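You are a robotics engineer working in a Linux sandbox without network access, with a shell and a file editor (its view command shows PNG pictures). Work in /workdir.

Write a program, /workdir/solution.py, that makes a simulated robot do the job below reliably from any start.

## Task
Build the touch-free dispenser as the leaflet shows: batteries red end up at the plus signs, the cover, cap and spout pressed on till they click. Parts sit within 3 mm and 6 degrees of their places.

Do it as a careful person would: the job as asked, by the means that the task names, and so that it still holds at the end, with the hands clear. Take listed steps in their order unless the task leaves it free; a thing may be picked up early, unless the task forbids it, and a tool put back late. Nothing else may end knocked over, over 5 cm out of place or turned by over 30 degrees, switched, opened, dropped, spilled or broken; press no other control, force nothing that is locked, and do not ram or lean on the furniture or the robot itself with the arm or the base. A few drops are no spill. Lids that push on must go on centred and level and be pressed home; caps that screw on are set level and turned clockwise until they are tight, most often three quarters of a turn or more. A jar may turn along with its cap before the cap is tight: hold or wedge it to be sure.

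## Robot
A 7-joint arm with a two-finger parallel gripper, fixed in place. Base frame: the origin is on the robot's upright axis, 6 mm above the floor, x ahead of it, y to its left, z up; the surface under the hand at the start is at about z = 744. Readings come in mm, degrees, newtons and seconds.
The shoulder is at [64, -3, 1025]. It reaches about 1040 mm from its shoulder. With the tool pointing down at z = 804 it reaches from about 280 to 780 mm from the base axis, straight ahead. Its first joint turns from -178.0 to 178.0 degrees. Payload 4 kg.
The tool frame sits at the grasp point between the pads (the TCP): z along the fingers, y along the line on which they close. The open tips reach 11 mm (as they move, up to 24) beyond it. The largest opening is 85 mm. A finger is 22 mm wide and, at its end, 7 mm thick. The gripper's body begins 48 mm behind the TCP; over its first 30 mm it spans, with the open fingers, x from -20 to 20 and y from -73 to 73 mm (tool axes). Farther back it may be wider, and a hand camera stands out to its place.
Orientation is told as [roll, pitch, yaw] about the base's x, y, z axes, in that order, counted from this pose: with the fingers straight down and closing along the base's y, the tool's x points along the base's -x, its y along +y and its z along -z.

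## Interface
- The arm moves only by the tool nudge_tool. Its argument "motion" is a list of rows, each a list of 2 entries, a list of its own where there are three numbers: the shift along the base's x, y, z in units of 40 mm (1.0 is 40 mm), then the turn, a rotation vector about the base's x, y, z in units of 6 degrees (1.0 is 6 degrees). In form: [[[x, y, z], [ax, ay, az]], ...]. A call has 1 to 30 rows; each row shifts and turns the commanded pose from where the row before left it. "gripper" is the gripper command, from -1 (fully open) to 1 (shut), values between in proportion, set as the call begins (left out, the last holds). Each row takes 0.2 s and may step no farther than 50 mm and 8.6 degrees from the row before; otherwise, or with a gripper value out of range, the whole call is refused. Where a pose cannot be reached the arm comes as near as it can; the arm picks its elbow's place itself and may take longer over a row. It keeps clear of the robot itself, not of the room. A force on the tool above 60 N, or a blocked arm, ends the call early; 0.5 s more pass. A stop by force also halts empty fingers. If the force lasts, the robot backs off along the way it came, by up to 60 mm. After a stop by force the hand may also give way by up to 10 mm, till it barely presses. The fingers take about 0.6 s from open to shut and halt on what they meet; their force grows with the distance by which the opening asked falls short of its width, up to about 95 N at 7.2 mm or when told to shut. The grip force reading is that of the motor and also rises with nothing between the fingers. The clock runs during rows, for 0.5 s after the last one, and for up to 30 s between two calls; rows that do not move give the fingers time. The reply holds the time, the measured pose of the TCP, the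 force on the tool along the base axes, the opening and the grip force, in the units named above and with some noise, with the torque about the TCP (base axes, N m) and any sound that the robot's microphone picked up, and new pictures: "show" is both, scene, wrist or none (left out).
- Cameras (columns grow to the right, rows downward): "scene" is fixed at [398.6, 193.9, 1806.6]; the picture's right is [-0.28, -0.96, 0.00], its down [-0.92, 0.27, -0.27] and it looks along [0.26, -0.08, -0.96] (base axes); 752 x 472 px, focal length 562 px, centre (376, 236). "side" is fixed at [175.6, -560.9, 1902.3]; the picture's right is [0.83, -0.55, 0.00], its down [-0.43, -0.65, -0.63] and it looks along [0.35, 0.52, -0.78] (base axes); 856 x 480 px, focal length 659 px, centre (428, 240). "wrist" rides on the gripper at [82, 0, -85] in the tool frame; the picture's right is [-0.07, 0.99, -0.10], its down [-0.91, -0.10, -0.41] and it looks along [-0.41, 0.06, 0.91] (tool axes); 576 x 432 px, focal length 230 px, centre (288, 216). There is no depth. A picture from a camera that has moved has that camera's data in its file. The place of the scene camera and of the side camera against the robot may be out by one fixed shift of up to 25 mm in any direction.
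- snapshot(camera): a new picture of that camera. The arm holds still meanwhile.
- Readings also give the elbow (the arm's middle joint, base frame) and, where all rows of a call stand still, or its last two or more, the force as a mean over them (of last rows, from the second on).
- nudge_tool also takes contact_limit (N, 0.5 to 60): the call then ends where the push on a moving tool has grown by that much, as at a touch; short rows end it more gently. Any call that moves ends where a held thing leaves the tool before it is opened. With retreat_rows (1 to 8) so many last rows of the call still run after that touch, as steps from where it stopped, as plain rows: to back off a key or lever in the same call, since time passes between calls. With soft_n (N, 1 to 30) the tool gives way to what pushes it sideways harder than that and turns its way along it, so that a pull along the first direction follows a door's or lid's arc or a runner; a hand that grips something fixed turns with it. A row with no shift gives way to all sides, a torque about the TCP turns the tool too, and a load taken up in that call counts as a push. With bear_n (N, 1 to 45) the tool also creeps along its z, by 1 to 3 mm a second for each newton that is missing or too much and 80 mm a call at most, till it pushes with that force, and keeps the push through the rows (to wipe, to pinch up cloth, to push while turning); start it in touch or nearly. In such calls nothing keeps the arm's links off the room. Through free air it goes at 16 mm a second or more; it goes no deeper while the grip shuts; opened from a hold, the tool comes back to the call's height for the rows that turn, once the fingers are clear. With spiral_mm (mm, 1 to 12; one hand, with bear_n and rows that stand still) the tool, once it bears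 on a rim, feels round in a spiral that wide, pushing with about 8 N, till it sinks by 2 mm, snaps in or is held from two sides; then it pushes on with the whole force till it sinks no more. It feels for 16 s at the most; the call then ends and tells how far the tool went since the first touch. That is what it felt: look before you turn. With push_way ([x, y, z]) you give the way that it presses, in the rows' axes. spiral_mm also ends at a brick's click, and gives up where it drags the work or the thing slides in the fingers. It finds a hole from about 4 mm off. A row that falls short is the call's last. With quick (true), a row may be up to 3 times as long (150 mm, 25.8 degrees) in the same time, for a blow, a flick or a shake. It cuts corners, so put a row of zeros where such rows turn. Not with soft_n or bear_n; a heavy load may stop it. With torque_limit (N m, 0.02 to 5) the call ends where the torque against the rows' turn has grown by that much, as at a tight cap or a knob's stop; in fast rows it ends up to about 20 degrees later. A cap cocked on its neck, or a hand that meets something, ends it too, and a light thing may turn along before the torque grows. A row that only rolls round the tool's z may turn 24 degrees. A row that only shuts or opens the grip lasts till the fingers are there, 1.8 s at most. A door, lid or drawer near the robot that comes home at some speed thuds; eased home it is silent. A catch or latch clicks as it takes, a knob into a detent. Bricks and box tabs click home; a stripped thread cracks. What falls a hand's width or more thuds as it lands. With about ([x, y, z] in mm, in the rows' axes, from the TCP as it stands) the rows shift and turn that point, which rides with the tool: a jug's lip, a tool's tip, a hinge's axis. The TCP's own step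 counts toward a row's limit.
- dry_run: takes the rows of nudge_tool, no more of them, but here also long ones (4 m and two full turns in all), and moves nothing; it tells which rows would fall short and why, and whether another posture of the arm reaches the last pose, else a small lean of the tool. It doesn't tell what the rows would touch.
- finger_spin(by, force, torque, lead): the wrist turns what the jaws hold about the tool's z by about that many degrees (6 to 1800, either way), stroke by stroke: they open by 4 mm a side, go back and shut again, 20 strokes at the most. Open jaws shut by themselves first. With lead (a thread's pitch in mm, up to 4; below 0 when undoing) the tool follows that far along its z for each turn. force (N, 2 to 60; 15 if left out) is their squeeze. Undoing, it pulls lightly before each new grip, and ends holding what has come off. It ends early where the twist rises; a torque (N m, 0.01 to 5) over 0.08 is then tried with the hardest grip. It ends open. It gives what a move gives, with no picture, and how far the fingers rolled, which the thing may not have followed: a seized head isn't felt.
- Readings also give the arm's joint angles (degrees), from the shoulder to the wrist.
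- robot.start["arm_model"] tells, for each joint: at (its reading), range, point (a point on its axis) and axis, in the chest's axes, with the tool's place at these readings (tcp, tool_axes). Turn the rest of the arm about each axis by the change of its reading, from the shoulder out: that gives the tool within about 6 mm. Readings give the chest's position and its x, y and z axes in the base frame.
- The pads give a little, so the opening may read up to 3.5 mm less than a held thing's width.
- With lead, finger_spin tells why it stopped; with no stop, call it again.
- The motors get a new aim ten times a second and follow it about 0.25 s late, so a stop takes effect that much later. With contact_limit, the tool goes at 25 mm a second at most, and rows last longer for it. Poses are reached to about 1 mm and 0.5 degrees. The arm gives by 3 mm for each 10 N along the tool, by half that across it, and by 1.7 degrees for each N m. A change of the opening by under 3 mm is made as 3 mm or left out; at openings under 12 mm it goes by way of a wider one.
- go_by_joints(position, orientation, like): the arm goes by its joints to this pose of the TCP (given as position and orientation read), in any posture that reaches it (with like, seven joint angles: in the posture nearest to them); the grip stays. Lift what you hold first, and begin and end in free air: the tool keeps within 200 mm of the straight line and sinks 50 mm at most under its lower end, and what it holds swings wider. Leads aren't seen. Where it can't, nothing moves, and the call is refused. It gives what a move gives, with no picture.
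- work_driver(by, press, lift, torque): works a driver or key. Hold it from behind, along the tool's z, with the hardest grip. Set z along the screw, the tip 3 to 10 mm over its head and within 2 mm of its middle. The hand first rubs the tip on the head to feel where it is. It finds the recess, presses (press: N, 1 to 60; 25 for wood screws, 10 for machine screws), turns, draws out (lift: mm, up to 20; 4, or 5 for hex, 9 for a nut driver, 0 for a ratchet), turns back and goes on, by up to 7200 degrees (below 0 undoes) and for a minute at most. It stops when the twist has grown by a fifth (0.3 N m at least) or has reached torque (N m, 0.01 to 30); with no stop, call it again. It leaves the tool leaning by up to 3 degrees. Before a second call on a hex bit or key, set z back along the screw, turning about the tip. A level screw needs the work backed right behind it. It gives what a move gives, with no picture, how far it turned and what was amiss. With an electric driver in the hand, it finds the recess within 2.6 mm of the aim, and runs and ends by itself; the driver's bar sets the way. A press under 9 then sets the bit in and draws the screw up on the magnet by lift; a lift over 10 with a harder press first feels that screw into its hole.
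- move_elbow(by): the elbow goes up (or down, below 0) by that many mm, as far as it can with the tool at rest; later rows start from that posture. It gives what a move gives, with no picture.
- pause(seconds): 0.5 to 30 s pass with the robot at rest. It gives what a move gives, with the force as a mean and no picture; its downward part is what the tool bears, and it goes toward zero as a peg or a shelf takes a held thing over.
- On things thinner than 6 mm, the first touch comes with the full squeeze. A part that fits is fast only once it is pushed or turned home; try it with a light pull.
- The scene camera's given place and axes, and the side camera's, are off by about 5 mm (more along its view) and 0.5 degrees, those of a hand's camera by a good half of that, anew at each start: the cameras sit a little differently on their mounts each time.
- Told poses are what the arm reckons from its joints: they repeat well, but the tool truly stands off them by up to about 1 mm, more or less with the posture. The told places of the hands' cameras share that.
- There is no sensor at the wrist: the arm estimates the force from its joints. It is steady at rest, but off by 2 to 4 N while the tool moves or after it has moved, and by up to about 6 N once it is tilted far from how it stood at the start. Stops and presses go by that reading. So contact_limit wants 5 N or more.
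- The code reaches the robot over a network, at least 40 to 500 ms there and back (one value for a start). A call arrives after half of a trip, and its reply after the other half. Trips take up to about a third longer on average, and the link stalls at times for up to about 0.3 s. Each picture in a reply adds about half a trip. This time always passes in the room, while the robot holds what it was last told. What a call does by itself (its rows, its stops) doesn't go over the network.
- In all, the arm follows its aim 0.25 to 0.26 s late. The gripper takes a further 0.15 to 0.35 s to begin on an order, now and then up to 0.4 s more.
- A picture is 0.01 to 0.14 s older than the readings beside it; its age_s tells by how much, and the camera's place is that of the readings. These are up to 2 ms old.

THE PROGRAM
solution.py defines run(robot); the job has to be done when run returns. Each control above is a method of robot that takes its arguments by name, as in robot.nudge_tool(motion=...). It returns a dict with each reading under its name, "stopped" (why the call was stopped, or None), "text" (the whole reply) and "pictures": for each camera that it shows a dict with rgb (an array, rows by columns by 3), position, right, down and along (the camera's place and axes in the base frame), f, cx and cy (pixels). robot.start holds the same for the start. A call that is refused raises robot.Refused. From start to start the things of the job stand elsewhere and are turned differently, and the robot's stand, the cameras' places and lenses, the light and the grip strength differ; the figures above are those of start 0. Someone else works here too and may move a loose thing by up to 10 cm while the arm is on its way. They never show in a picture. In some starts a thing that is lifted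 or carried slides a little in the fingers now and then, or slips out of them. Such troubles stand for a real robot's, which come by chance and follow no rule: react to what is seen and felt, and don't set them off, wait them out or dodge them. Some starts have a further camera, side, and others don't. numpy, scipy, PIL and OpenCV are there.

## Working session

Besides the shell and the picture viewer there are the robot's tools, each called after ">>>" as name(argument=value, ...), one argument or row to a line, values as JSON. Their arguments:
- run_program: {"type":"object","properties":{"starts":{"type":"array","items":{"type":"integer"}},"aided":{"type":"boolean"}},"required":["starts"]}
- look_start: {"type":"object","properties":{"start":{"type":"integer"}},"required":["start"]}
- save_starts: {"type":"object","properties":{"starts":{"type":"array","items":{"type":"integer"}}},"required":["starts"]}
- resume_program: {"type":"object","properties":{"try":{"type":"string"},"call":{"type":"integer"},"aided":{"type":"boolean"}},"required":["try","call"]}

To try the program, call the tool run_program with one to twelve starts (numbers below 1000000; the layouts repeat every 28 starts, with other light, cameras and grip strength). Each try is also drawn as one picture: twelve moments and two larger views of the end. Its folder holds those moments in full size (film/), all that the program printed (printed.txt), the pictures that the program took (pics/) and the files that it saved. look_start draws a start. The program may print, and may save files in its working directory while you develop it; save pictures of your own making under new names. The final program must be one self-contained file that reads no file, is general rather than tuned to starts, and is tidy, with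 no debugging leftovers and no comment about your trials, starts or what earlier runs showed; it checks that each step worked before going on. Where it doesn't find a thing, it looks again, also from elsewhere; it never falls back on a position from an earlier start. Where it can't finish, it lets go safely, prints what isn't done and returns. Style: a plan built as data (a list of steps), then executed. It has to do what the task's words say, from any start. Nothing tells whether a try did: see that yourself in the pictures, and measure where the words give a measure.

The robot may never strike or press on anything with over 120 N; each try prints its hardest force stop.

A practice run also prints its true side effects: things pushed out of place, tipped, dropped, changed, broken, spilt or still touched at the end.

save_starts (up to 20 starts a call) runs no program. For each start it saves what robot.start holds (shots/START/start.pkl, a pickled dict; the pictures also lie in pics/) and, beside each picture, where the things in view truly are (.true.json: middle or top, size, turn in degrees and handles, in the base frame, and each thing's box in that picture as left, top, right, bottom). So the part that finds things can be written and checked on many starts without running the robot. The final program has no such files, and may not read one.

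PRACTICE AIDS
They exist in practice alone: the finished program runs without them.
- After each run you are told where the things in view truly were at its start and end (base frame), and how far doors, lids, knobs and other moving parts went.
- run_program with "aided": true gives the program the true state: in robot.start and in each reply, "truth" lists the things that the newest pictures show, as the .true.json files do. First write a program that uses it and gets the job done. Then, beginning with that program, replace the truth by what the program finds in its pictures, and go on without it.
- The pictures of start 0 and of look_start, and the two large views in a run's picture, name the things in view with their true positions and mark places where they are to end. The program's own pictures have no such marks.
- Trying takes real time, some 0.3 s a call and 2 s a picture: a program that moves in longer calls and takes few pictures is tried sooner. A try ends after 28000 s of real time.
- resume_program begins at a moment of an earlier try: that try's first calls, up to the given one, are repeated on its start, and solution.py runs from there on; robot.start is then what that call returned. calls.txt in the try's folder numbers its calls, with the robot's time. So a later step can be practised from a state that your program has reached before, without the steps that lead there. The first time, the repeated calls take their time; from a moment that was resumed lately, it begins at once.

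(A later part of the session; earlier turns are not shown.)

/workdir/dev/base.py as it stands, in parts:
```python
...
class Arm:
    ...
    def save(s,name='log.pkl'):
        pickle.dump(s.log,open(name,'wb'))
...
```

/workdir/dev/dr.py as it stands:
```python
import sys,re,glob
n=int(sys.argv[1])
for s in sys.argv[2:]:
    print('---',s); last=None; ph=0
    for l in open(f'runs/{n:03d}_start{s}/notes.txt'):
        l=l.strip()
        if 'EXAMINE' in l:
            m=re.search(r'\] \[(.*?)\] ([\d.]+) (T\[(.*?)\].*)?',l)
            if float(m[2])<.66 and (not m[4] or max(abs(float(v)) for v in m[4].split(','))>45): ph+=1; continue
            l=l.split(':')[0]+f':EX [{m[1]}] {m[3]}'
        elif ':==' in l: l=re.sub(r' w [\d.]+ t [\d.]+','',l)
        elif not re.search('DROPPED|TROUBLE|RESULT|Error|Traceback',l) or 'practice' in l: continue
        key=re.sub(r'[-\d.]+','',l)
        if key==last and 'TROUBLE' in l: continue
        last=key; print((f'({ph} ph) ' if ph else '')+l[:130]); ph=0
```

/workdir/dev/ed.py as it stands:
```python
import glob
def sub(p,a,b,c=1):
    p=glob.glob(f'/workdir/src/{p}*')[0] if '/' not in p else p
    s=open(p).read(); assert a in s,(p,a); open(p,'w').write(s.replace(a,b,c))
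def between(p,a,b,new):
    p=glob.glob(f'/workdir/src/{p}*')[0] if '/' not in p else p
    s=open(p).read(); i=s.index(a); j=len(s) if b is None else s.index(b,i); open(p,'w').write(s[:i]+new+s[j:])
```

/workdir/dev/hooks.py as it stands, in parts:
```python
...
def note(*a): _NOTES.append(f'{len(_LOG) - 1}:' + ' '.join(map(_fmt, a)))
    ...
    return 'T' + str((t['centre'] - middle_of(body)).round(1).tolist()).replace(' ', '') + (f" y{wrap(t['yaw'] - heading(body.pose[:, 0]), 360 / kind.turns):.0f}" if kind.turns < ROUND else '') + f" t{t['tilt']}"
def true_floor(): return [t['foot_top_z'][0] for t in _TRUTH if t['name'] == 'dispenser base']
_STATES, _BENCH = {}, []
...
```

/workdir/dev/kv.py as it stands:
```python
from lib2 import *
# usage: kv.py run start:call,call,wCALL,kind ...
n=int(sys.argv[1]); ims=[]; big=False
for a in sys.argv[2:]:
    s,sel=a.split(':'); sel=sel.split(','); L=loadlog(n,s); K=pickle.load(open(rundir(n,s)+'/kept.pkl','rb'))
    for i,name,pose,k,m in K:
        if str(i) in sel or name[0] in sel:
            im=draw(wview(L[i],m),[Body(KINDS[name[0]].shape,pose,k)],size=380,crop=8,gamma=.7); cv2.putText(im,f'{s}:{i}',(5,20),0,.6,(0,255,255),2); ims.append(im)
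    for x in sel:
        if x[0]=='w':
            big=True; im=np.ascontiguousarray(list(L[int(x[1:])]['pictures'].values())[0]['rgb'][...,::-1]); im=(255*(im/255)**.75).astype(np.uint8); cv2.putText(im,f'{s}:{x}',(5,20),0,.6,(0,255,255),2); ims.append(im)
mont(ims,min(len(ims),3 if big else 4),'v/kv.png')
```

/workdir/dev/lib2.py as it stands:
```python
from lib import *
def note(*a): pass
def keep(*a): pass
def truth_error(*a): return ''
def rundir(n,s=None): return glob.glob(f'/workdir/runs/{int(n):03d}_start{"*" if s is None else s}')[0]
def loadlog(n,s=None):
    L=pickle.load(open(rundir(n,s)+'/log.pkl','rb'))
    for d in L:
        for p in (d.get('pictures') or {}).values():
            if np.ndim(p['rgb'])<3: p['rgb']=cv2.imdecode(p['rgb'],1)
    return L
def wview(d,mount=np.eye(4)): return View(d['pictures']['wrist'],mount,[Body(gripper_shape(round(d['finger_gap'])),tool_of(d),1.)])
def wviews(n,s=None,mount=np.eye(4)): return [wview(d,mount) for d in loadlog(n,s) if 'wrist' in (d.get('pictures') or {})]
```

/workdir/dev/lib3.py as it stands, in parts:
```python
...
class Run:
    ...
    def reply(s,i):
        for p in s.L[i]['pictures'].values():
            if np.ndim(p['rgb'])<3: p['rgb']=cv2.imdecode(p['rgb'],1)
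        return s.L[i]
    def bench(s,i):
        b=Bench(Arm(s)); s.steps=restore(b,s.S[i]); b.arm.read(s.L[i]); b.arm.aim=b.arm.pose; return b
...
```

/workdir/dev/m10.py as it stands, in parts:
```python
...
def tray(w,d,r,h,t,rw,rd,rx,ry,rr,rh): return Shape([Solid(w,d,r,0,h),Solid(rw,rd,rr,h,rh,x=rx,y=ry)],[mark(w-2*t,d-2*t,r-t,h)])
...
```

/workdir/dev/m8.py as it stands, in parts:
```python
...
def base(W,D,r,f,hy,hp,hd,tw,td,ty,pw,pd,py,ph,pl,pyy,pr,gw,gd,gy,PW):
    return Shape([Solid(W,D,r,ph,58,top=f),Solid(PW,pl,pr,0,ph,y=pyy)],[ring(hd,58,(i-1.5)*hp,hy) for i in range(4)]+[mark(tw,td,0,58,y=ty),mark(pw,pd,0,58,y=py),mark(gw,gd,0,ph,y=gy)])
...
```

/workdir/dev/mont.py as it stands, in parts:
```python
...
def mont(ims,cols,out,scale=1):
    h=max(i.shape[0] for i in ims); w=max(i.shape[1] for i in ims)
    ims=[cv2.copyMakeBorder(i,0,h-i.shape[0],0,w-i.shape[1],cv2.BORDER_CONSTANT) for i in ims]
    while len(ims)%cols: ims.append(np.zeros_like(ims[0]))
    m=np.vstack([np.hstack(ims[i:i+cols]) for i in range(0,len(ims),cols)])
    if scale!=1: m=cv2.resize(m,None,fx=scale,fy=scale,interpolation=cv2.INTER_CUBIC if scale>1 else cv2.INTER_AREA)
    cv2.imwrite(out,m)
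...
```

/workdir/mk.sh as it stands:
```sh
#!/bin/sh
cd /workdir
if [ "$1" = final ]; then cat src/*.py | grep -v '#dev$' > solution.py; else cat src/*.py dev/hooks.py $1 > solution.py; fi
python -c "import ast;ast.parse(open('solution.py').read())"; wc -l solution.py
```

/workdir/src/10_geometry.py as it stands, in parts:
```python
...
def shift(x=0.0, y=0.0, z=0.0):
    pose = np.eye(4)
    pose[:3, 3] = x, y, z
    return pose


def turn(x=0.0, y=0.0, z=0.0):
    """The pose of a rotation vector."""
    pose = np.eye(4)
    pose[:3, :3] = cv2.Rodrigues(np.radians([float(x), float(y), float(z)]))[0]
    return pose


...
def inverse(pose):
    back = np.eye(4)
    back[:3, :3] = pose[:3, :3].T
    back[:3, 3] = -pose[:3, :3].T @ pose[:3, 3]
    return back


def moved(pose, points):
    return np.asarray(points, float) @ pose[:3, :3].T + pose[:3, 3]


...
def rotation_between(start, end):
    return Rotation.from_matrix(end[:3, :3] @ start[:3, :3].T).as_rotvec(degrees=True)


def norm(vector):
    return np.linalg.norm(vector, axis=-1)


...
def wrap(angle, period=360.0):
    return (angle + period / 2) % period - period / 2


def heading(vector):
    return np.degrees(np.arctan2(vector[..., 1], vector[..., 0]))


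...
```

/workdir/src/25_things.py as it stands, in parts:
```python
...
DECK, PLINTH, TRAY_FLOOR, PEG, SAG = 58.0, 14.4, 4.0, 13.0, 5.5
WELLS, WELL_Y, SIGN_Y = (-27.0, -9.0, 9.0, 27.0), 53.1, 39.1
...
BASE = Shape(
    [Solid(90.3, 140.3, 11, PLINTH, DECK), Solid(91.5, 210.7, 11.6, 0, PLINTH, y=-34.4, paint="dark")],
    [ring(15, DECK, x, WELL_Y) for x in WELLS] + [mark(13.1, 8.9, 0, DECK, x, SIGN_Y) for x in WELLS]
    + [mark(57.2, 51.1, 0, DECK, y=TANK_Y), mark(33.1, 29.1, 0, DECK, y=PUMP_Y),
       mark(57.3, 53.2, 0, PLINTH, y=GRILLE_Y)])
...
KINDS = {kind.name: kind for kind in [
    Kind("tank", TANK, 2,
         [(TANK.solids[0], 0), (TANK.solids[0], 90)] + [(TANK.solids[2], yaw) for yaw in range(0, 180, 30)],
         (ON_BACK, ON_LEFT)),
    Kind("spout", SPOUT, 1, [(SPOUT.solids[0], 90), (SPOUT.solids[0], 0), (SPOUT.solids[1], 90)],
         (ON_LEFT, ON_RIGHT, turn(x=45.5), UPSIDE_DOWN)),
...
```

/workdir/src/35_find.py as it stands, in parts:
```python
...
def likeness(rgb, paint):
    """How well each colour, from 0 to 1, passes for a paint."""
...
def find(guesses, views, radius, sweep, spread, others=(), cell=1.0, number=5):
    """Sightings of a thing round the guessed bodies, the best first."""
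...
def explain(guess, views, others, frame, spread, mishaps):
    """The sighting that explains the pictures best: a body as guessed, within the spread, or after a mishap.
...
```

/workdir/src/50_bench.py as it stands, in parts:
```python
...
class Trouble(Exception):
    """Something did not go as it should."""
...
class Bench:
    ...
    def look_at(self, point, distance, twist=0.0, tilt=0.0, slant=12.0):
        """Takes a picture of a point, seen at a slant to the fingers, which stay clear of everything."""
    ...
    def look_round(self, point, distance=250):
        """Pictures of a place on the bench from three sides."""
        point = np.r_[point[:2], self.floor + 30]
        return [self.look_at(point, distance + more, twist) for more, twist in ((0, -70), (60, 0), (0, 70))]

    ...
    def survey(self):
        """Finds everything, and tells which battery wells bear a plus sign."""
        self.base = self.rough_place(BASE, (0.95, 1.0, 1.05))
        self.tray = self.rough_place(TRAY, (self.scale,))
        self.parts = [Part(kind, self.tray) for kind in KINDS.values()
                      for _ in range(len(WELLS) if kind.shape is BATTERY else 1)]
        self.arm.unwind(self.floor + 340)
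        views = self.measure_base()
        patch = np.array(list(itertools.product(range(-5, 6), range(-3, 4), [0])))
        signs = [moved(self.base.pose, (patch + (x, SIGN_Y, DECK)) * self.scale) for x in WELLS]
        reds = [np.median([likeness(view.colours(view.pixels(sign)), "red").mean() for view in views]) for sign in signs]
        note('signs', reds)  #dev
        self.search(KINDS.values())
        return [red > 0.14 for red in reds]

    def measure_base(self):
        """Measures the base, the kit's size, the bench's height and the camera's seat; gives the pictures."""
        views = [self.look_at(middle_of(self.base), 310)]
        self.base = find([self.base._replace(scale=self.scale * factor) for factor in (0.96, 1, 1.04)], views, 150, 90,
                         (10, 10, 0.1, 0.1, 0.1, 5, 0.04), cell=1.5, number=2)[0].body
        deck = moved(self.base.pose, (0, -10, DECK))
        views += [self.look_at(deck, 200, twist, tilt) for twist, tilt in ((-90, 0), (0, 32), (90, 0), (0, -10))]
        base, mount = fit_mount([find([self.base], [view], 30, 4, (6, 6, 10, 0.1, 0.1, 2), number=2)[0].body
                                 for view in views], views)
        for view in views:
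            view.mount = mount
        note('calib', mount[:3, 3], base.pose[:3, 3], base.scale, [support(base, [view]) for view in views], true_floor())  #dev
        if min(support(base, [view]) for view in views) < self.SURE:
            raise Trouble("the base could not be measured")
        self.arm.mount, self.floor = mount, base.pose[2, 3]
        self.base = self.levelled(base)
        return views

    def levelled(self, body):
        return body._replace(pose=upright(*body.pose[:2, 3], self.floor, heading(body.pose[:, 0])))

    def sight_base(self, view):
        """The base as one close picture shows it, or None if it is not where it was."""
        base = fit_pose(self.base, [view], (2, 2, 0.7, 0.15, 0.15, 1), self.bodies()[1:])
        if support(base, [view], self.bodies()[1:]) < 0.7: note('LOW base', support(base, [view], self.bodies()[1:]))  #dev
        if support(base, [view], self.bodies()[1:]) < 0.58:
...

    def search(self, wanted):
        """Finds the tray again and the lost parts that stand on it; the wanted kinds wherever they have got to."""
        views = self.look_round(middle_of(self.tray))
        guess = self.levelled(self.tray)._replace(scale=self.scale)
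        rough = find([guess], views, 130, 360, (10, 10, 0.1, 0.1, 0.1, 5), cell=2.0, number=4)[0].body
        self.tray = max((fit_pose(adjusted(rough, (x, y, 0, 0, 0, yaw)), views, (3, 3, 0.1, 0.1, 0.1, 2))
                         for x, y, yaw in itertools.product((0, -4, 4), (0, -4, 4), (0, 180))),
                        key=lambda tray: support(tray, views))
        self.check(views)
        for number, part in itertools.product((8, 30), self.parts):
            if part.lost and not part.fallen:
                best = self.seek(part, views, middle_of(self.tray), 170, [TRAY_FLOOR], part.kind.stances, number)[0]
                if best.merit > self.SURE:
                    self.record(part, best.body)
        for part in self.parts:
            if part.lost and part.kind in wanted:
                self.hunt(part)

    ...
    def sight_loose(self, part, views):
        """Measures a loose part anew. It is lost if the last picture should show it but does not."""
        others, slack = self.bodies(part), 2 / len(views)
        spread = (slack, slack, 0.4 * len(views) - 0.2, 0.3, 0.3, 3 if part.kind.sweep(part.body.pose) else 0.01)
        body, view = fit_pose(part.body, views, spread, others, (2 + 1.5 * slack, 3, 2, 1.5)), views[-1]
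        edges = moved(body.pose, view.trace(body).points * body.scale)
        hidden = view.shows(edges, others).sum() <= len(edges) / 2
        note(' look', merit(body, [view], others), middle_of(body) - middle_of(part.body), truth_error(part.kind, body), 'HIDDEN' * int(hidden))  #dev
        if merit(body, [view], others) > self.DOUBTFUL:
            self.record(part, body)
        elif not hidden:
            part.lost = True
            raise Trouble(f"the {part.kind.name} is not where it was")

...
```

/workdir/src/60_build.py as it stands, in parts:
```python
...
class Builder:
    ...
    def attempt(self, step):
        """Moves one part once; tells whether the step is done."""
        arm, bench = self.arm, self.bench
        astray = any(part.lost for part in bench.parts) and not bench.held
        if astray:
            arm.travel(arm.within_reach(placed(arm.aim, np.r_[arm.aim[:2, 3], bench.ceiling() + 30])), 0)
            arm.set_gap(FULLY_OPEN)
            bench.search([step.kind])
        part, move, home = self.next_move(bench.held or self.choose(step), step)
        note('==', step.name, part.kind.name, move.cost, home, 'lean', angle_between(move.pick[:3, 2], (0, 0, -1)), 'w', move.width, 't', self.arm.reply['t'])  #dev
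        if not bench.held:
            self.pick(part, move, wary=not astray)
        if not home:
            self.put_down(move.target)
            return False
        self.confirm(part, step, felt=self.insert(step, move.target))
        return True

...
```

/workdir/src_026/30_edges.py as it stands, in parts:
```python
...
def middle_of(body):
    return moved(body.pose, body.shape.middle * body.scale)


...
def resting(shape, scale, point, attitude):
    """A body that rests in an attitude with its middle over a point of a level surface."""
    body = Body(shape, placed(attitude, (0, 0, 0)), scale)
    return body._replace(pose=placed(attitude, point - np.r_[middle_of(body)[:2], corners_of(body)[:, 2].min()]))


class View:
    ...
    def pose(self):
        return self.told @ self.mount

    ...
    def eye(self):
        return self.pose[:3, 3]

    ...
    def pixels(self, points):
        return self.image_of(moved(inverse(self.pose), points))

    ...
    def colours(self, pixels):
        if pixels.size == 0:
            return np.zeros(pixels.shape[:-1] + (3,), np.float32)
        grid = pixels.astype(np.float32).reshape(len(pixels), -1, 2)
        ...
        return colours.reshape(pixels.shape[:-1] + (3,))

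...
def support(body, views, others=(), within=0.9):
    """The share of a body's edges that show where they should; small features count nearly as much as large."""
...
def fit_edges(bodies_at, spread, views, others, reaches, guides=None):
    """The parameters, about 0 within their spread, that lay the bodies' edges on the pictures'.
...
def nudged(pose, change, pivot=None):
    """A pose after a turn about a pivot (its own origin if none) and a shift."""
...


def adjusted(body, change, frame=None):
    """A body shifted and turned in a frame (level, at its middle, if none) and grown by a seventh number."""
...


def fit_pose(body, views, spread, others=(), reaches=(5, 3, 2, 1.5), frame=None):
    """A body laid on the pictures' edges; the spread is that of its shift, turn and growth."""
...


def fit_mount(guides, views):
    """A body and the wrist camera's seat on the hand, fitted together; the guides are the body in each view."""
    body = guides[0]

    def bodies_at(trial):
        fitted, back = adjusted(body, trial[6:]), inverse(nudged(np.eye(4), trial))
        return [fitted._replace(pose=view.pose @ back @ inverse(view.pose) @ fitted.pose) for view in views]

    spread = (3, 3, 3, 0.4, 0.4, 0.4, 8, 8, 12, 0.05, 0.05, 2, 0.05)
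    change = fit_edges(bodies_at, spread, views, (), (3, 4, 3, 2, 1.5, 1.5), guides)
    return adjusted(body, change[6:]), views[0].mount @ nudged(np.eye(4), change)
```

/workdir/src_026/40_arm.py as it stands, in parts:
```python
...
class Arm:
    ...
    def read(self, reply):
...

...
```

View /workdir/v/kv.png

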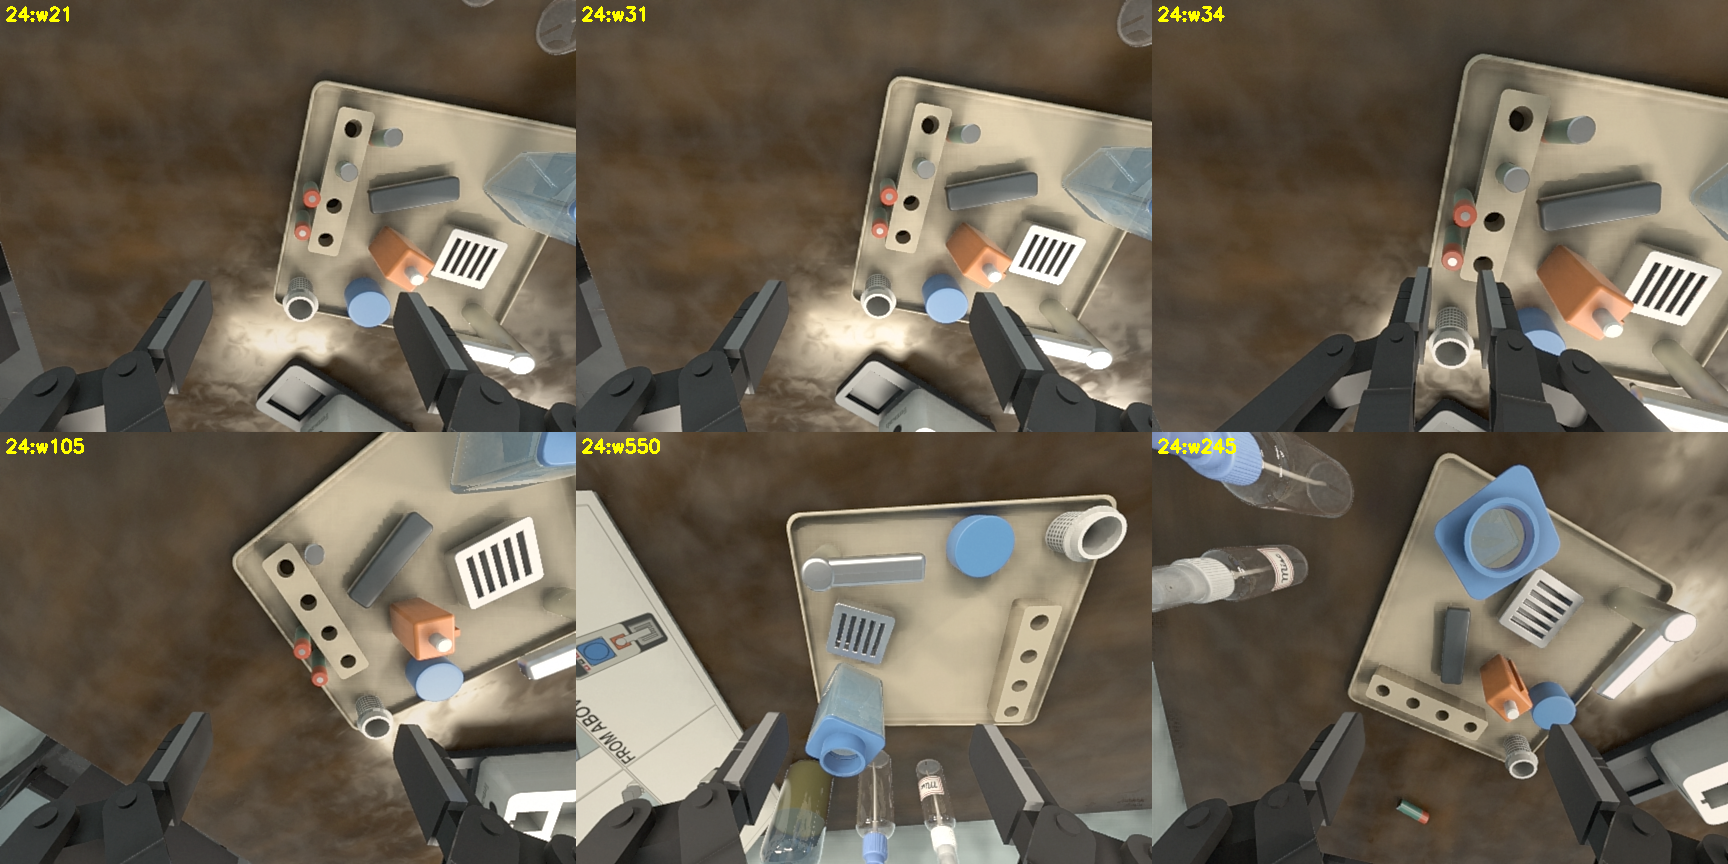

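```bash
cd /workdir && export OMP_NUM_THREADS=1 PYTHONPATH=$PYTHONPATH:dev && cat > /tmp/a.py <<'E'
from lib3 import *
for s in (24,25,26):
    r=Run(28,s); b=r.bench(20)
    T={t['name']:t for i in range(20) for t in r.L[i].get('truth',[])}
    print(s,'mount',b.arm.mount[:3,3].round(2),rotation_between(np.eye(4),b.arm.mount).round(2),'base yaw',heading(b.base.pose[:,0]).round(1),T['dispenser base']['yaw'],'tray',heading(b.tray.pose[:,0]).round(1),T['dispenser parts tray']['yaw'],b.tray.pose[:3,3].round(1),T['dispenser parts tray']['centre'])
    for i in [0]+[i for i in range(1,36) if 'wrist' in r.L[i]['pictures']] if s==24 else []:
        b.arm.read(r.L[i]); v=wview(r.reply(i),b.arm.mount); rel=inverse(b.arm.pose)@v.told
        if i==0: r0=rel
        print('  ',i,rel[:3,3].round(1),rotation_between(r0,rel).round(2),r.L[i]['pictures']['wrist'].get('age_s'),v.focal,[(t['centre'],t['yaw']) for t in r.L[i]['truth'] if 'tray' in t['name']])
E
python /tmp/a.py; grep -h 'seek' runs/028_start25/notes.txt | head -11 | cut -c1-60 | paste - - -; grep -h 'seek' runs/028_start26/notes.txt | head -12| paste - - -;  grep ' look' runs/028_start24/notes.txt | sed 's/\[[-0-9. ]*\] T/T/' | paste - - - | head -20
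```

```text
24 mount [-0.37  0.87 -0.06] [-0.09  0.68 -1.27] base yaw -122.0 -124.0 tray -97.1 -99.0 [712.8 131.8 741.9] [713.0, 132.0, 755.0]
   0 [ 82.   -3.3 -79.4] [-0.  0. -0.] 0.029 247.2 []
   5 [ 82.1  -3.6 -79. ] [ 0.01 -0.29 -0.  ] 0.036 247.2 []
   7 [ 82.3  -3.9 -79.4] [-0.13 -0.17 -0.01] 0.032 247.2 [([713.0, 132.0, 755.0], -99.0)]
   9 [ 82.2  -3.8 -79.1] [ 0.06 -0.23  0.02] 0.025 247.2 []
   11 [ 82.3  -3.3 -78.9] [ 0.16 -0.11  0.02] 0.039 247.2 []
   13 [ 82.1  -3.3 -78.9] [ 0.07 -0.22 -0.03] 0.046 247.2 []
   15 [ 82.1  -3.5 -78.9] [-0.03 -0.21 -0.01] 0.041 247.2 [([713.0, 132.0, 755.0], -99.0)]
   17 [ 82.2  -3.6 -79.4] [ 0.1  -0.27 -0.07] 0.042 247.2 [([713.0, 132.0, 755.0], -99.0)]
   19 [ 82.1  -3.4 -79.3] [ 0.05 -0.12 -0.  ] 0.034 247.2 [([713.0, 132.0, 755.0], -99.0)]
   21 [ 82.3  -3.6 -79. ] [ 0.15 -0.11 -0.03] 0.026 247.2 [([713.0, 132.0, 755.0], -99.0)]
   25 [ 82.3  -3.6 -79.3] [-0.02 -0.2  -0.04] 0.017 247.2 [([713.0, 132.0, 755.0], -99.0)]
   27 [ 82.4  -3.7 -79. ] [ 0.09 -0.27 -0.05] 0.042 247.2 [([713.0, 132.0, 755.0], -99.0)]
   29 [ 82.   -3.6 -79.3] [ 0.08 -0.13 -0.01] 0.017 247.2 [([713.0, 132.0, 755.0], -99.0)]
   31 [ 82.4  -3.7 -79.4] [ 0.12 -0.09 -0.02] 0.029 247.2 [([713.0, 132.0, 755.0], -99.0)]
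   34 [ 82.   -3.4 -79.3] [ 0.15 -0.06 -0.01] 0.047 247.2 [([713.0, 132.0, 755.0], -99.0)]
25 mount [2.05 0.32 0.26] [0.33 0.   0.29] base yaw -178.4 -178.0 tray 179.5 180.0 [ 377.9 -581.1  750.2] [378.0, -581.0, 763.0]
26 mount [ 2.23 -1.8  -3.6 ] [-0.12  0.25 -0.22] base yaw 57.2 57.0 tray -95.2 -96.0 [643.  346.8 741.5] [644.0, 346.0, 754.0]
19:seek tank 0.90 T[-0.9,0.8,-0.2] y0 t0	19:seek spout 0.85 T[0.4,-0.1,0.1] y0 t3	19:seek pump 0.95 T[0.1,-0.2,1.1] y1 t0
19:seek cap 0.97 T[-0.0,-0.5,0.4] t0	19:seek strainer 0.93 T[0.5,-0.9,0.4] t0	19:seek grille 0.99 T[0.5,-0.1,0.1] y-0 t0
19:seek cover 0.82 T[-0.6,-0.8,0.6] y0 t0	19:seek battery 0.94 T[-0.0,-0.4,0.4] t180	19:seek battery 0.93 T[-1.0,-0.3,0.7] t180
19:seek battery 0.83 T[0.5,-1.1,0.5] t0	19:seek battery 0.60 T[-0.3,-0.9,0.4] t0	
19:seek tank 0.88 T[0.2,-2.6,-0.7] y-0 t0	19:seek spout 0.89 T[-1.0,-2.2,-0.2] y-1 t3	19:seek pump 0.93 T[0.2,-1.3,0.2] y-1 t0
19:seek cap 0.96 T[0.5,-0.2,-0.5] t0	19:seek strainer 0.92 T[0.0,-0.3,-0.8] t0	19:seek grille 0.98 T[-0.0,-2.0,0.7] y-0 t0
19:seek cover 0.88 T[0.6,-2.0,-0.9] y-0 t0	19:seek battery 0.94 T[1.1,-0.7,-0.2] t180	19:seek battery 0.91 T[1.1,-1.4,-0.3] t180
19:seek battery 0.89 T[1.2,0.2,-0.2] t0	19:seek battery 0.50 T[0.6,-0.3,-0.1] t0	19:seek battery 0.50 T[0.6,-0.3,-0.1] t0
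21: look 0.49 T[-1.8,3.4,-0.1] t0 	31: look 0.53 T[-1.7,3.9,0.3] t0 	34: look 0.41 T[-1.4,4.2,0.2] t0 
45: look 0.51 T[-1.7,3.8,0.3] t0 	48: look 0.41 T[-1.8,3.9,0.3] t0 	59: look 0.53 T[-1.4,3.8,0.3] t0 
62: look 0.40 T[-1.4,4.0,0.2] t0 	73: look 0.44 T[1.2,3.6,-0.3] t0 	82: look 0.90 T[-0.0,0.9,0.2] t180 
85: look 0.94 T[-0.1,0.9,0.2] t180 	105: look 0.38 T[3.1,4.2,0.1] t0 	114: look 0.92 T[0.1,0.4,0.1] t0 
117: look 0.83 T[-0.2,0.4,0.1] t0 	148: look 0.89 T[1.3,0.0,0.3] t0 	151: look 0.94 T[1.3,0.2,0.0] t0 
188: look 0.87 T[1.4,-0.9,-0.5] t90 	191: look 0.78 T[2.1,-1.4,-0.8] t90 	205: look 1.00 T[1.6,-0.3,-1.5] t0 
227: look 0.91 T[-0.1,0.5,-0.1] t180 	230: look 0.94 T[-0.1,0.6,-0.2] t180 	245: look 0.69 T[0.4,0.1,1.5] y-4 t0 
254: look 0.80 T[-1.8,0.3,1.5] y-2 t0 	257: look 0.86 T[0.0,0.7,0.9] y-2 t0 	310: look 0.85 T[0.5,-1.9,1.9] y-1 t0 
313: look 0.53 T[0.5,-2.2,1.6] y-1 t0 	353: look 0.77 T[-0.0,-2.6,-1.9] y59 t90 	356: look 0.69 T[-0.7,-2.6,-1.4] y52 t90 
399: look 0.90 T[0.0,-1.4,-0.0] y-2 t0 	402: look 0.89 T[-0.3,-1.4,0.3] y-2 t0 	442: look 0.90 T[0.4,-0.4,1.0] y-2 t90 
445: look 0.88 T[0.6,-0.6,1.1] y-2 t90 	471: look 0.91 T[-1.7,-0.1,-0.4] y-2 t90 	474: look 0.94 T[-0.6,-0.1,-0.6] y-2 t90 
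496: look 0.96 T[2.1,0.3,-0.5] y-1 t0 	499: look 0.95 T[2.1,0.2,-0.8] y-2 t0 	532: look 0.93 T[-0.8,1.5,-1.0] y-1 t90 
535: look 0.93 T[-0.1,0.9,-1.0] y-1 t90 	550: look 0.46 T[15.8,-2.0,-0.8] y-16 t0 	560: look 0.96 T[1.1,-0.8,-0.1] y-2 t0 
563: look 0.75 T[1.6,-1.1,0.0] y-2 t0 	597: look 0.98 T[1.8,-0.5,0.1] y-2 t0 	600: look 0.94 T[1.9,-0.8,-0.0] y-2 t0 
629: look 0.86 T[-0.9,-1.0,-0.4] y-1 t0 	632: look 0.73 T[-0.6,-0.4,0.1] y-1 t0 	
```

```bash
cd /workdir && export OMP_NUM_THREADS=1 PYTHONPATH=$PYTHONPATH:dev && cat dev/lib2.py | head -40; cat > dev/cal0.py <<'E'
from lib3 import *
D=[]
for d in sorted(glob.glob('runs/01[678]_*')+glob.glob('runs/023_*')+glob.glob('runs/028_*')):
    L=pickle.load(open(d+'/log.pkl','rb')); N=open(d+'/notes.txt').read().split('\n')
    c=[l for l in N if ':calib' in l][0]; ci=int(c.split(':')[0]); si=int([l for l in N if ':seek' in l][0].split(':')[0])
    idx=[i for i in range(1,si+1) if 'wrist' in L[i]['pictures']]
    T={}
    for i in range(si+1):
        for t in L[i].get('truth',[]): T[(t['name'],tuple(np.round(np.array(t['centre'])/8)) if t['name']=='battery' else 0)]=t
    print(d[5:],len(idx),end='; ')
    D.append(dict(name=d[5:],R=[L[i] for i in idx],T=list(T.values()),scale=float(c.split(']')[2].split()[0])))
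pickle.dump(D,open('/tmp/cal.pkl','wb'))
E
python dev/cal0.py; python -c "
import pickle;D=pickle.load(open('/tmp/cal.pkl','rb'));print([t for t in D[-1]['T'] if 'base' in t['name']])"
```

```text
from lib import *
def note(*a): pass
def keep(*a): pass
def truth_error(*a): return ''
def rundir(n,s=None): return glob.glob(f'/workdir/runs/{int(n):03d}_start{"*" if s is None else s}')[0]
def loadlog(n,s=None):
    L=pickle.load(open(rundir(n,s)+'/log.pkl','rb'))
    for d in L:
        for p in (d.get('pictures') or {}).values():
            if np.ndim(p['rgb'])<3: p['rgb']=cv2.imdecode(p['rgb'],1)
    return L
def wview(d,mount=np.eye(4)): return View(d['pictures']['wrist'],mount,[Body(gripper_shape(round(d['finger_gap'])),tool_of(d),1.)])
def wviews(n,s=None,mount=np.eye(4)): return [wview(d,mount) for d in loadlog(n,s) if 'wrist' in (d.get('pictures') or {})]
016_start1 8; 016_start13 8; 016_start15 8; 016_start2 8; 016_start21 8; 016_start23 8; 016_start5 8; 016_start8 8; 017_start11 8; 017_start13 8; 017_start2 8; 017_start23 8; 017_start5 8; 017_start8 8; 018_start11 8; 018_start13 8; 018_start16 8; 018_start23 8; 018_start5 8; 018_start7 8; 023_start10 8; 023_start12 8; 023_start14 8; 023_start17 8; 023_start18 8; 023_start19 8; 023_start20 8; 023_start22 8; 023_start3 8; 023_start4 8; 023_start6 8; 023_start9 8; 028_start24 8; 028_start25 8; 028_start26 8; [{'name': 'dispenser base', 'centre': [571.0, 49.0, 770.0], 'size': [89.0, 205.0, 56.0], 'yaw': 57.0, 'tilt': 0, 'foot_top_z': [741.0, 798.0]}]
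```

```bash
cd /workdir && export OMP_NUM_THREADS=1 PYTHONPATH=$PYTHONPATH:dev && cat > dev/cal1.py <<'E'
from lib3 import *
from multiprocessing import Pool
D=pickle.load(open('/tmp/cal.pkl','rb'))
D=list({d['name'].split('_')[1]:d for d in D}.values())
def fm(guides,views,nu,prior=(3,3,3,.4,.4,.4),reaches=(3,4,3,2,1.5,1.5)):
    body=guides[0]
    def bodies_at(trial):
        fitted,back=adjusted(body,trial[6:13]),inverse(nudged(np.eye(4),trial))
        return [fitted._replace(pose=shift(*s)@v.pose@back@inverse(v.pose)@fitted.pose) for v,s in zip(views,trial[13:].reshape(-1,3))]
    ch=fit_edges(bodies_at,prior+(8,8,12,.05,.05,2,.05)+(nu,)*3*len(views),views,(),reaches,guides)
    return adjusted(body,ch[6:13]),views[0].mount@nudged(np.eye(4),ch)
def one(d):
    for r in d['R']:
        p=r['pictures']['wrist']; p['rgb']=cv2.imdecode(p['rgb'],1)
    tb=[t for t in d['T'] if t['name']=='dispenser base'][0]; k=d['scale']
    b0=resting(BASE,k,np.r_[tb['centre'][:2],tb['foot_top_z'][0]],turn(z=tb['yaw']))
    V=[wview(r) for r in d['R']]
    G=[find([b0],[v],30,4,(6,6,10,.1,.1,2),number=2)[0].body for v in V[:5]]
    out=[]
    for nu,more,prior in ((1e-3,0,(3,3,3,.4,.4,.4)),(.15,0,(3,3,3,.4,.4,.4)),(.5,0,(3,3,3,.4,.4,.4)),(1,0,(3,3,3,.4,.4,.4)),(.5,0,(2,2,3,.22,.22,.22)),(1e-3,1,(3,3,3,.4,.4,.4)),(.5,1,(3,3,3,.4,.4,.4)),(.5,1,(2,2,3,.22,.22,.22))):
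        for v in V: v.mount=np.eye(4)
        base,m=fm(G,V[:5],nu,prior)
        if more:
            G2=[base._replace(pose=v.told@inverse(m)@inverse(v.told)@base.pose) for v in V]
            base,m=fm(G2,V,nu,prior,(3,3,2,1.5,1.5))
        for v in V: v.mount=m
        E=[];S=[]
        for t in d['T']:
            name={'pump cartridge':'pump'}.get(t['name'],t['name'].split()[-1])
            if name in ('cap','grille','strainer','tank','pump') and 'bottle' not in t['name'] and 'soap pump' not in t['name']:
                g=resting(KINDS[name].shape,base.scale,np.r_[t['centre'][:2],base.pose[2,3]+4*k],turn(z=t['yaw']))
                f=fit_pose(g,V[5:],(4,4,1,.3,.3,3),(),(4,2.5,1.5)); s=support(f,V[5:])
                if s>.6: E.append(norm((middle_of(f)-t['centre'])[:2])); S.append(s)
        out.append([wrap(heading(base.pose[:,0])-tb['yaw']),np.sqrt(np.mean(np.square(E))),np.mean(S),base.pose[2,3]-tb['foot_top_z'][0],norm((middle_of(base)-tb['centre'])[:2]),*m[:3,3],*rotation_between(np.eye(4),m)])
    return out
with Pool(2) as p: O=np.array(p.map(one,D))
np.save('/tmp/cal.npy',O); np.set_printoptions(precision=2,suppress=True,linewidth=200)
print('rms: yaw part support floor basexy mount'); print(np.sqrt((O**2).mean(0))); print('max'); print(np.abs(O).max(0)[:,:5]); print('mean',O.mean(0)[[0,6]])
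E
time python dev/cal1.py
```

```text
rms: yaw part support floor basexy mount
[[0.53 1.07 0.92 0.65 0.64 1.66 1.79 3.06 0.17 0.3  0.35]
 [0.41 0.96 0.92 0.64 0.64 1.62 1.76 2.92 0.16 0.24 0.19]
 [0.34 0.94 0.92 0.67 0.64 1.6  1.65 2.29 0.16 0.21 0.11]
 [0.34 1.01 0.92 0.76 0.65 1.55 1.52 1.42 0.16 0.21 0.1 ]
 [0.34 0.94 0.92 0.68 0.65 1.58 1.55 2.26 0.15 0.19 0.08]
 [0.48 0.89 0.92 0.66 0.66 1.59 1.54 2.94 0.16 0.24 0.32]
 [0.28 0.77 0.92 0.69 0.67 1.6  1.52 2.63 0.12 0.18 0.19]
 [0.28 0.78 0.92 0.71 0.67 1.59 1.48 2.64 0.12 0.17 0.17]]
max
[[2.02 2.51 0.95 1.62 1.85]
 [1.35 1.82 0.95 1.65 1.81]
 [0.79 1.92 0.95 1.85 1.84]
 [0.71 2.05 0.95 2.23 1.93]
 [0.7  1.93 0.95 1.89 1.83]
 [2.03 2.28 0.95 1.51 1.85]
 [0.46 1.55 0.95 1.79 1.9 ]
 [0.47 1.56 0.95 1.88 1.91]]
mean [[ 0.09  0.97  0.92 -0.18  0.53  0.28  0.97 -1.19  0.07  0.1  -0.05]
 [ 0.01  0.72  0.92  0.02  0.57  0.32  0.52 -0.24  0.03  0.07  0.02]]
real	1m14.220s
user	2m16.719s
sys	0m0.391s
```

```bash
cd /workdir && export OMP_NUM_THREADS=1 PYTHONPATH=$PYTHONPATH:dev && cat > /tmp/e.py <<'E'
from ed import *
between('30','def fit_mount',None,'''def fit_mount(guides, views):
    """A body and the wrist camera's seat on the hand, fitted together; the guides are the body in each view.

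    For each view the hand may stand a little off its told place.
    """
    body = guides[0]

    def bodies_at(trial):
        fitted, back = adjusted(body, trial[6:13]), inverse(nudged(np.eye(4), trial))
        return [fitted._replace(pose=shift(*error) @ view.pose @ back @ inverse(view.pose) @ fitted.pose)
                for view, error in zip(views, trial[13:].reshape(-1, 3))]

    spread = (2.5, 2.5, 3, 0.3, 0.3, 0.3) + (8, 8, 12, 0.05, 0.05, 2, 0.05) + (0.5, 0.5, 0.5) * len(views)
    change = fit_edges(bodies_at, spread, views, (), (3, 4, 3, 2, 1.5, 1.5), guides)
    return adjusted(body, change[6:13]), views[0].mount @ nudged(np.eye(4), change)
''')
between('50','        views = self.measure_base()\n','    def levelled','''        views = self.measure_base()
        tray_views = self.look_round(middle_of(self.tray))
        self.calibrate([self.base] * len(views + tray_views), views + tray_views)
        self.search(KINDS.values(), tray_views)
        patch = np.array(list(itertools.product(range(-5, 6), range(-3, 4), [0])))
        signs = [moved(self.base.pose, (patch + (x, SIGN_Y, DECK)) * self.scale) for x in WELLS]
        reds = [[likeness(view.colours(view.pixels(sign)), "red").mean() for view in views] for sign in signs]
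        note('signs', np.median(reds, 1))  #dev
        return [np.median(red) > 0.14 for red in reds]

    def measure_base(self):
        """Measures the base from all round; gives the pictures."""
        views = [self.look_at(middle_of(self.base), 310)]
        guesses = [self.base._replace(scale=self.scale * factor) for factor in (0.96, 1, 1.04)]
        self.base = find(guesses, views, 150, 90, (10, 10, 0.1, 0.1, 0.1, 5, 0.04), cell=1.5, number=2)[0].body
        deck = moved(self.base.pose, (0, -10, DECK))
        views += [self.look_at(deck, 200, twist, tilt) for twist, tilt in ((-90, 0), (0, 32), (90, 0), (0, -10))]
        guides = [find([self.base], [view], 30, 4, (6, 6, 10, 0.1, 0.1, 2), number=2)[0].body for view in views]
        self.calibrate(guides, views, checked=views)
        return views

    def calibrate(self, guides, views, checked=()):
        """Takes the kit's size, the bench's height and the camera's seat from pictures of the base."""
        base, mount = fit_mount(guides, views)
        for view in views:
            view.mount = mount
        note('calib', mount[:3, 3], rotation_between(np.eye(4), mount), base.pose[:3, 3], base.scale, [support(base, [view]) for view in views], true_floor())  #dev
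        if any(support(base, [view], within=1.5) < self.SURE for view in checked):
            raise Trouble("the base could not be measured")
        self.arm.mount, self.floor = mount, base.pose[2, 3]
        self.base = self.levelled(base)

''')
sub('50','''    def search(self, wanted):
        """Finds the tray again and the lost parts that stand on it; the wanted kinds wherever they have got to."""
        views = self.look_round(middle_of(self.tray))
''','''    def search(self, wanted, views):
        """Finds the tray in pictures of it, and the lost parts that stand on it; the wanted kinds wherever they are."""
''')
sub('60','bench.search([step.kind])','bench.search([step.kind], bench.look_round(middle_of(bench.tray)))')
sub('50','''        body, view = fit_pose(part.body, views, spread, others, (2 + 1.5 * slack, 3, 2, 1.5)), views[-1]
''','''        nudges = [((*aside, 0, 0, 0, 0), 0.1 * any(aside)) for aside in itertools.product((0, -4, 4), repeat=2)]
        body, view = explain(part.body, views, others, None, spread, nudges).body, views[-1]
''')
E
python /tmp/e.py; ./mk.sh; python dev/dr.py 28 25 | cut -c1-100; python dev/kv.py 28 24:w285,w390,w651 26:w552,w742,w245
```

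```text
1772 solution.py
--- 25
32:EX [0.81 0.35 0.41] T[-0.5,-1.4,1.3] t0 1.61
32:== battery 1 battery 5.59 True lean 0.27
45:DROPPED battery True T[1.7,2.8,-125.0] t0
66:EX [0.85 0.33 0.12] T[0.0,-0.6,0.4] t0 0.22
66:== battery 1 battery 5.58 True lean 0.22
85:RESULT battery 1 True
85:== battery 2 battery 4.33 True lean 0.48
113:RESULT battery 2 True
113:== battery 3 battery 5.61 True lean 1.61
127:DROPPED battery True T[23.6,31.4,-142.1] t90
148:EX [0.52 0.17 0.84] T[0.3,-0.2,1.9] t90 87.70
148:TROUBLE the battery cannot be gripped
148:RESULT battery 3 None
148:== battery 4 battery 4.34 True lean 1.07
166:RESULT battery 4 True
166:== cover cover 1.49 True lean 2.20
179:DROPPED cover True T[18.0,17.1,-109.1] y-18 t126
(1 ph) 207:EX [0.64 0.57 0.68 0.47] T[2.7,1.9,9.2] y-2 t126 88.19
211:== cover grille 3.11 False lean 5.53
236:TROUBLE the cover cannot be gripped
252:RESULT cover None
252:== pump pump 0.39 True lean 0.59
265:DROPPED pump True T[16.5,38.9,-125.0] y3 t56
286:EX [0.47 0.42 0.56 0.55 0.55 0.60] T[-1.1,-0.7,6.7] y89 t56 59.36
293:EX [0.35 0.38 0.45 0.39 0.45 0.36] T[-3.4,2.1,-33.8] y-72 t56 88.48
(4 ph) 353:TROUBLE no pump is to be found
374:EX [0.47 0.46 0.56 0.54 0.49 0.62] T[-1.0,-0.5,7.2] y90 t56 59.92
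381:EX [0.39 0.38 0.44 0.41 0.41 0.41] T[-4.8,2.7,-35.5] y-54 t56 88.31
(4 ph) 442:TROUBLE no pump is to be found
463:EX [0.49 0.49 0.54 0.60 0.54 0.64] T[-1.1,-0.6,6.2] y90 t56 59.10
470:EX [0.35 0.35 0.47 0.37 0.43 0.41] T[-4.6,5.3,-34.7] y-20 t56 84.60
(2 ph) 517:TROUBLE no pump is to be found
538:EX [0.40 0.36 0.54 0.55 0.51 0.63] T[-1.0,-0.7,6.4] y89 t56 59.01
558:EX [0.41 0.38 0.46 0.46 0.51 0.48] T[-0.9,1.6,-33.9] y91 t56 89.49
(3 ph) 599:TROUBLE no pump is to be found
599:RESULT pump None
599:== grille grille 3.67 True lean 0.56
604:TROUBLE the grille is not where it was
626:EX [0.96 0.63 0.62 0.89] T[0.5,0.3,0.0] y-0 t0 1.08
626:== grille grille 5.79 True lean 12.18
638:DROPPED grille False T[-7.3,7.0,-51.8] y20 t0
661:EX [0.99 0.80 0.88 1.00] T[0.5,0.1,-0.0] y0 t0 2.94
661:== grille grille 4.84 True lean 8.26
678:RESULT grille True
678:== tank tank 2.20 True lean 18.31
691:DROPPED tank True T[-6.9,127.3,-128.6] y-18 t99
739:EX [0.25 0.15 0.21] T[-7.6,13.6,-6.3] y-71 t99 0.75
(2 ph) 758:TROUBLE no tank is to be found
806:EX [0.19 0.16 0.17] T[-17.9,6.4,-4.9] y-68 t99 2.39
(1 ph) 819:TROUBLE no tank is to be found
866:EX [0.19 0.17 0.22] T[-6.7,11.4,12.3] y-75 t99 92.72
(1 ph) 885:EX [0.11 0.17 0.17] T[-25.3,-19.6,-43.2] y-70 t99 128.95
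885:TROUBLE no tank is to be found
932:EX [0.23 0.16 0.20] T[-8.7,12.1,-4.8] y-69 t99 1.09
(1 ph) 945:TROUBLE no tank is to be found
945:RESULT tank NoneTraceback (most recent call last):
  File "/workdir/dev/kv.py", line 11, in <module>
    big=True; im=np.ascontiguousarray(list(L[int(x[1:])]['pictures'].values())[0]['rgb'][...,::-1]); im=(255*(im/255)**.75).astype(np.uint8); cv2.putText(im,f'{s}:{x}',(5,20),0,.6,(0,255,255),2); ims.append(im)
                                      ~~~~~~~~~~~~~~~~~~~~~~~~~~~~~~~~~~~~~~~~^^^
IndexError: list index out of range
```

View /workdir/v/kv.png

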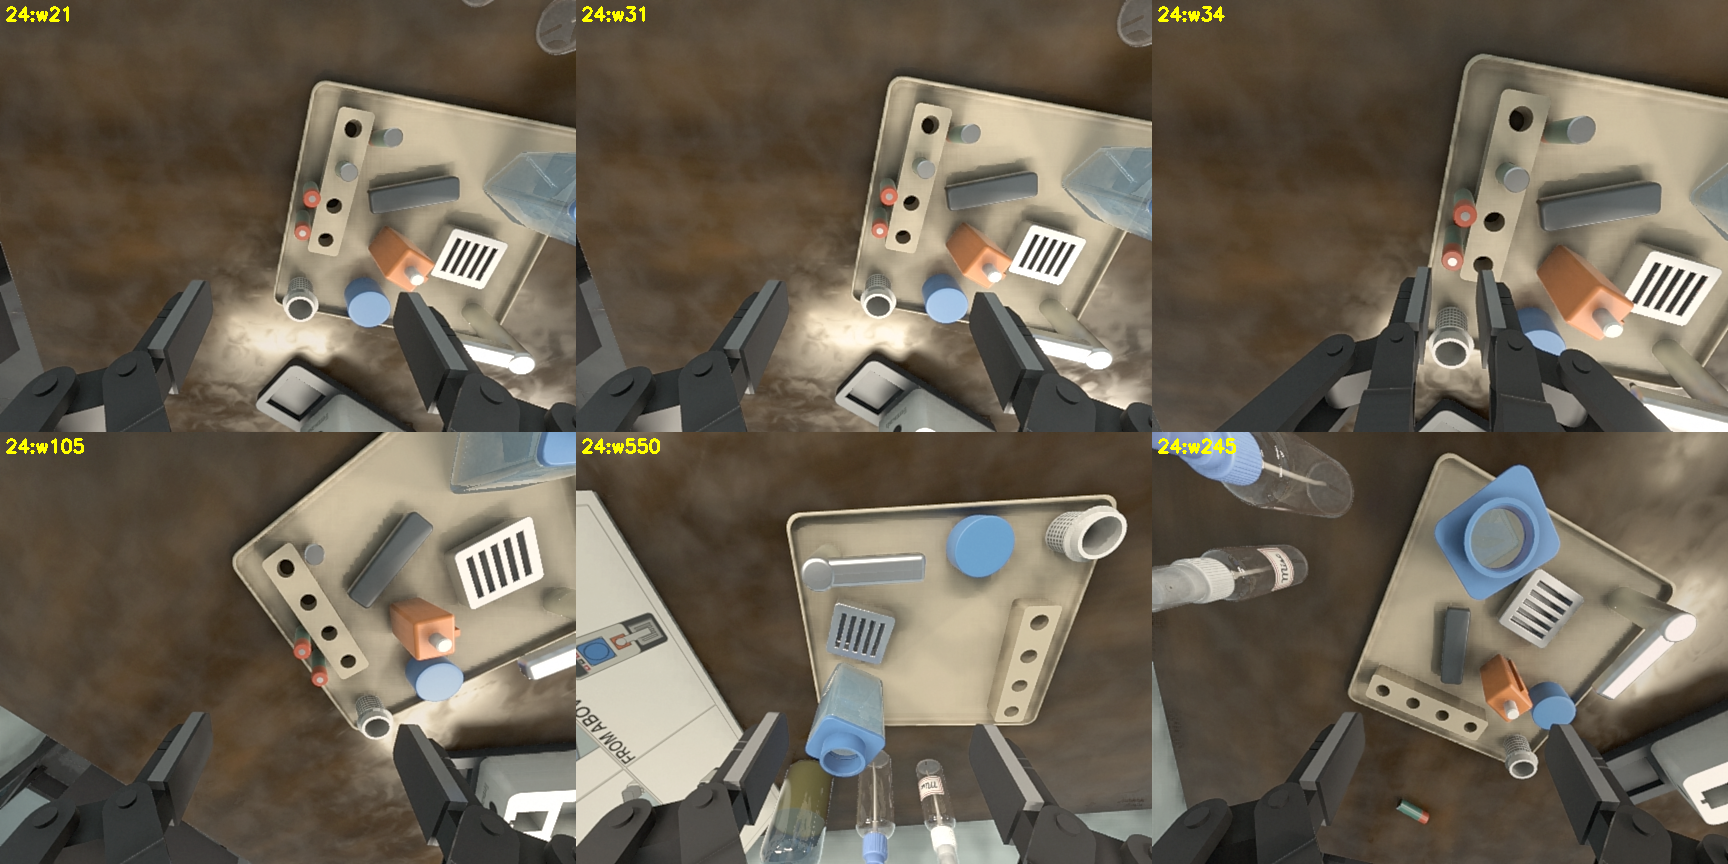

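```bash
cd /workdir && export OMP_NUM_THREADS=1 PYTHONPATH=$PYTHONPATH:dev && cat > dev/cr.py <<'E'
from lib3 import *
# cr.py run start:name@call,...   crops round the true place in the last picture up to that call
ims=[]
for a in sys.argv[2:]:
    s,sel=a.split(':'); r=Run(int(sys.argv[1]),s)
    for x in sel.split(','):
        name,i=x.split('@'); i=int(i)
        while 'wrist' not in r.L[i]['pictures']: i-=1
        v=r.view(i); T=[t for t in r.L[i]['truth'] if {'pump cartridge':'pump'}.get(t['name'],t['name'].split()[-1])==name and 'bottle' not in t['name']]
        t=min(T,key=lambda t:norm(v.pixels(t['centre'])-v.centre)); c=v.pixels(t['centre']); h=75*v.focal/norm(t['centre']-v.eye)
        k=150/h; im=cv2.warpAffine(np.ascontiguousarray(v.rgb[...,::-1]),np.array([[k,0,150-k*c[0]],[0,k,150-k*c[1]]]),(300,300),flags=cv2.INTER_CUBIC)
        im=(255*(im/255)**.75).astype(np.uint8); cv2.putText(im,f'{s}:{name}@{i}',(5,20),0,.6,(0,255,255),2); ims.append(im)
mont(ims,min(len(ims),5),'v/cr.png')
E
python dev/cr.py 28 24:cover@285,cover@396,tank@646 25:battery@148,cover@207,pump@286,tank@739 26:cover@245,strainer@552,spout@738
```

```text
(no output)
```

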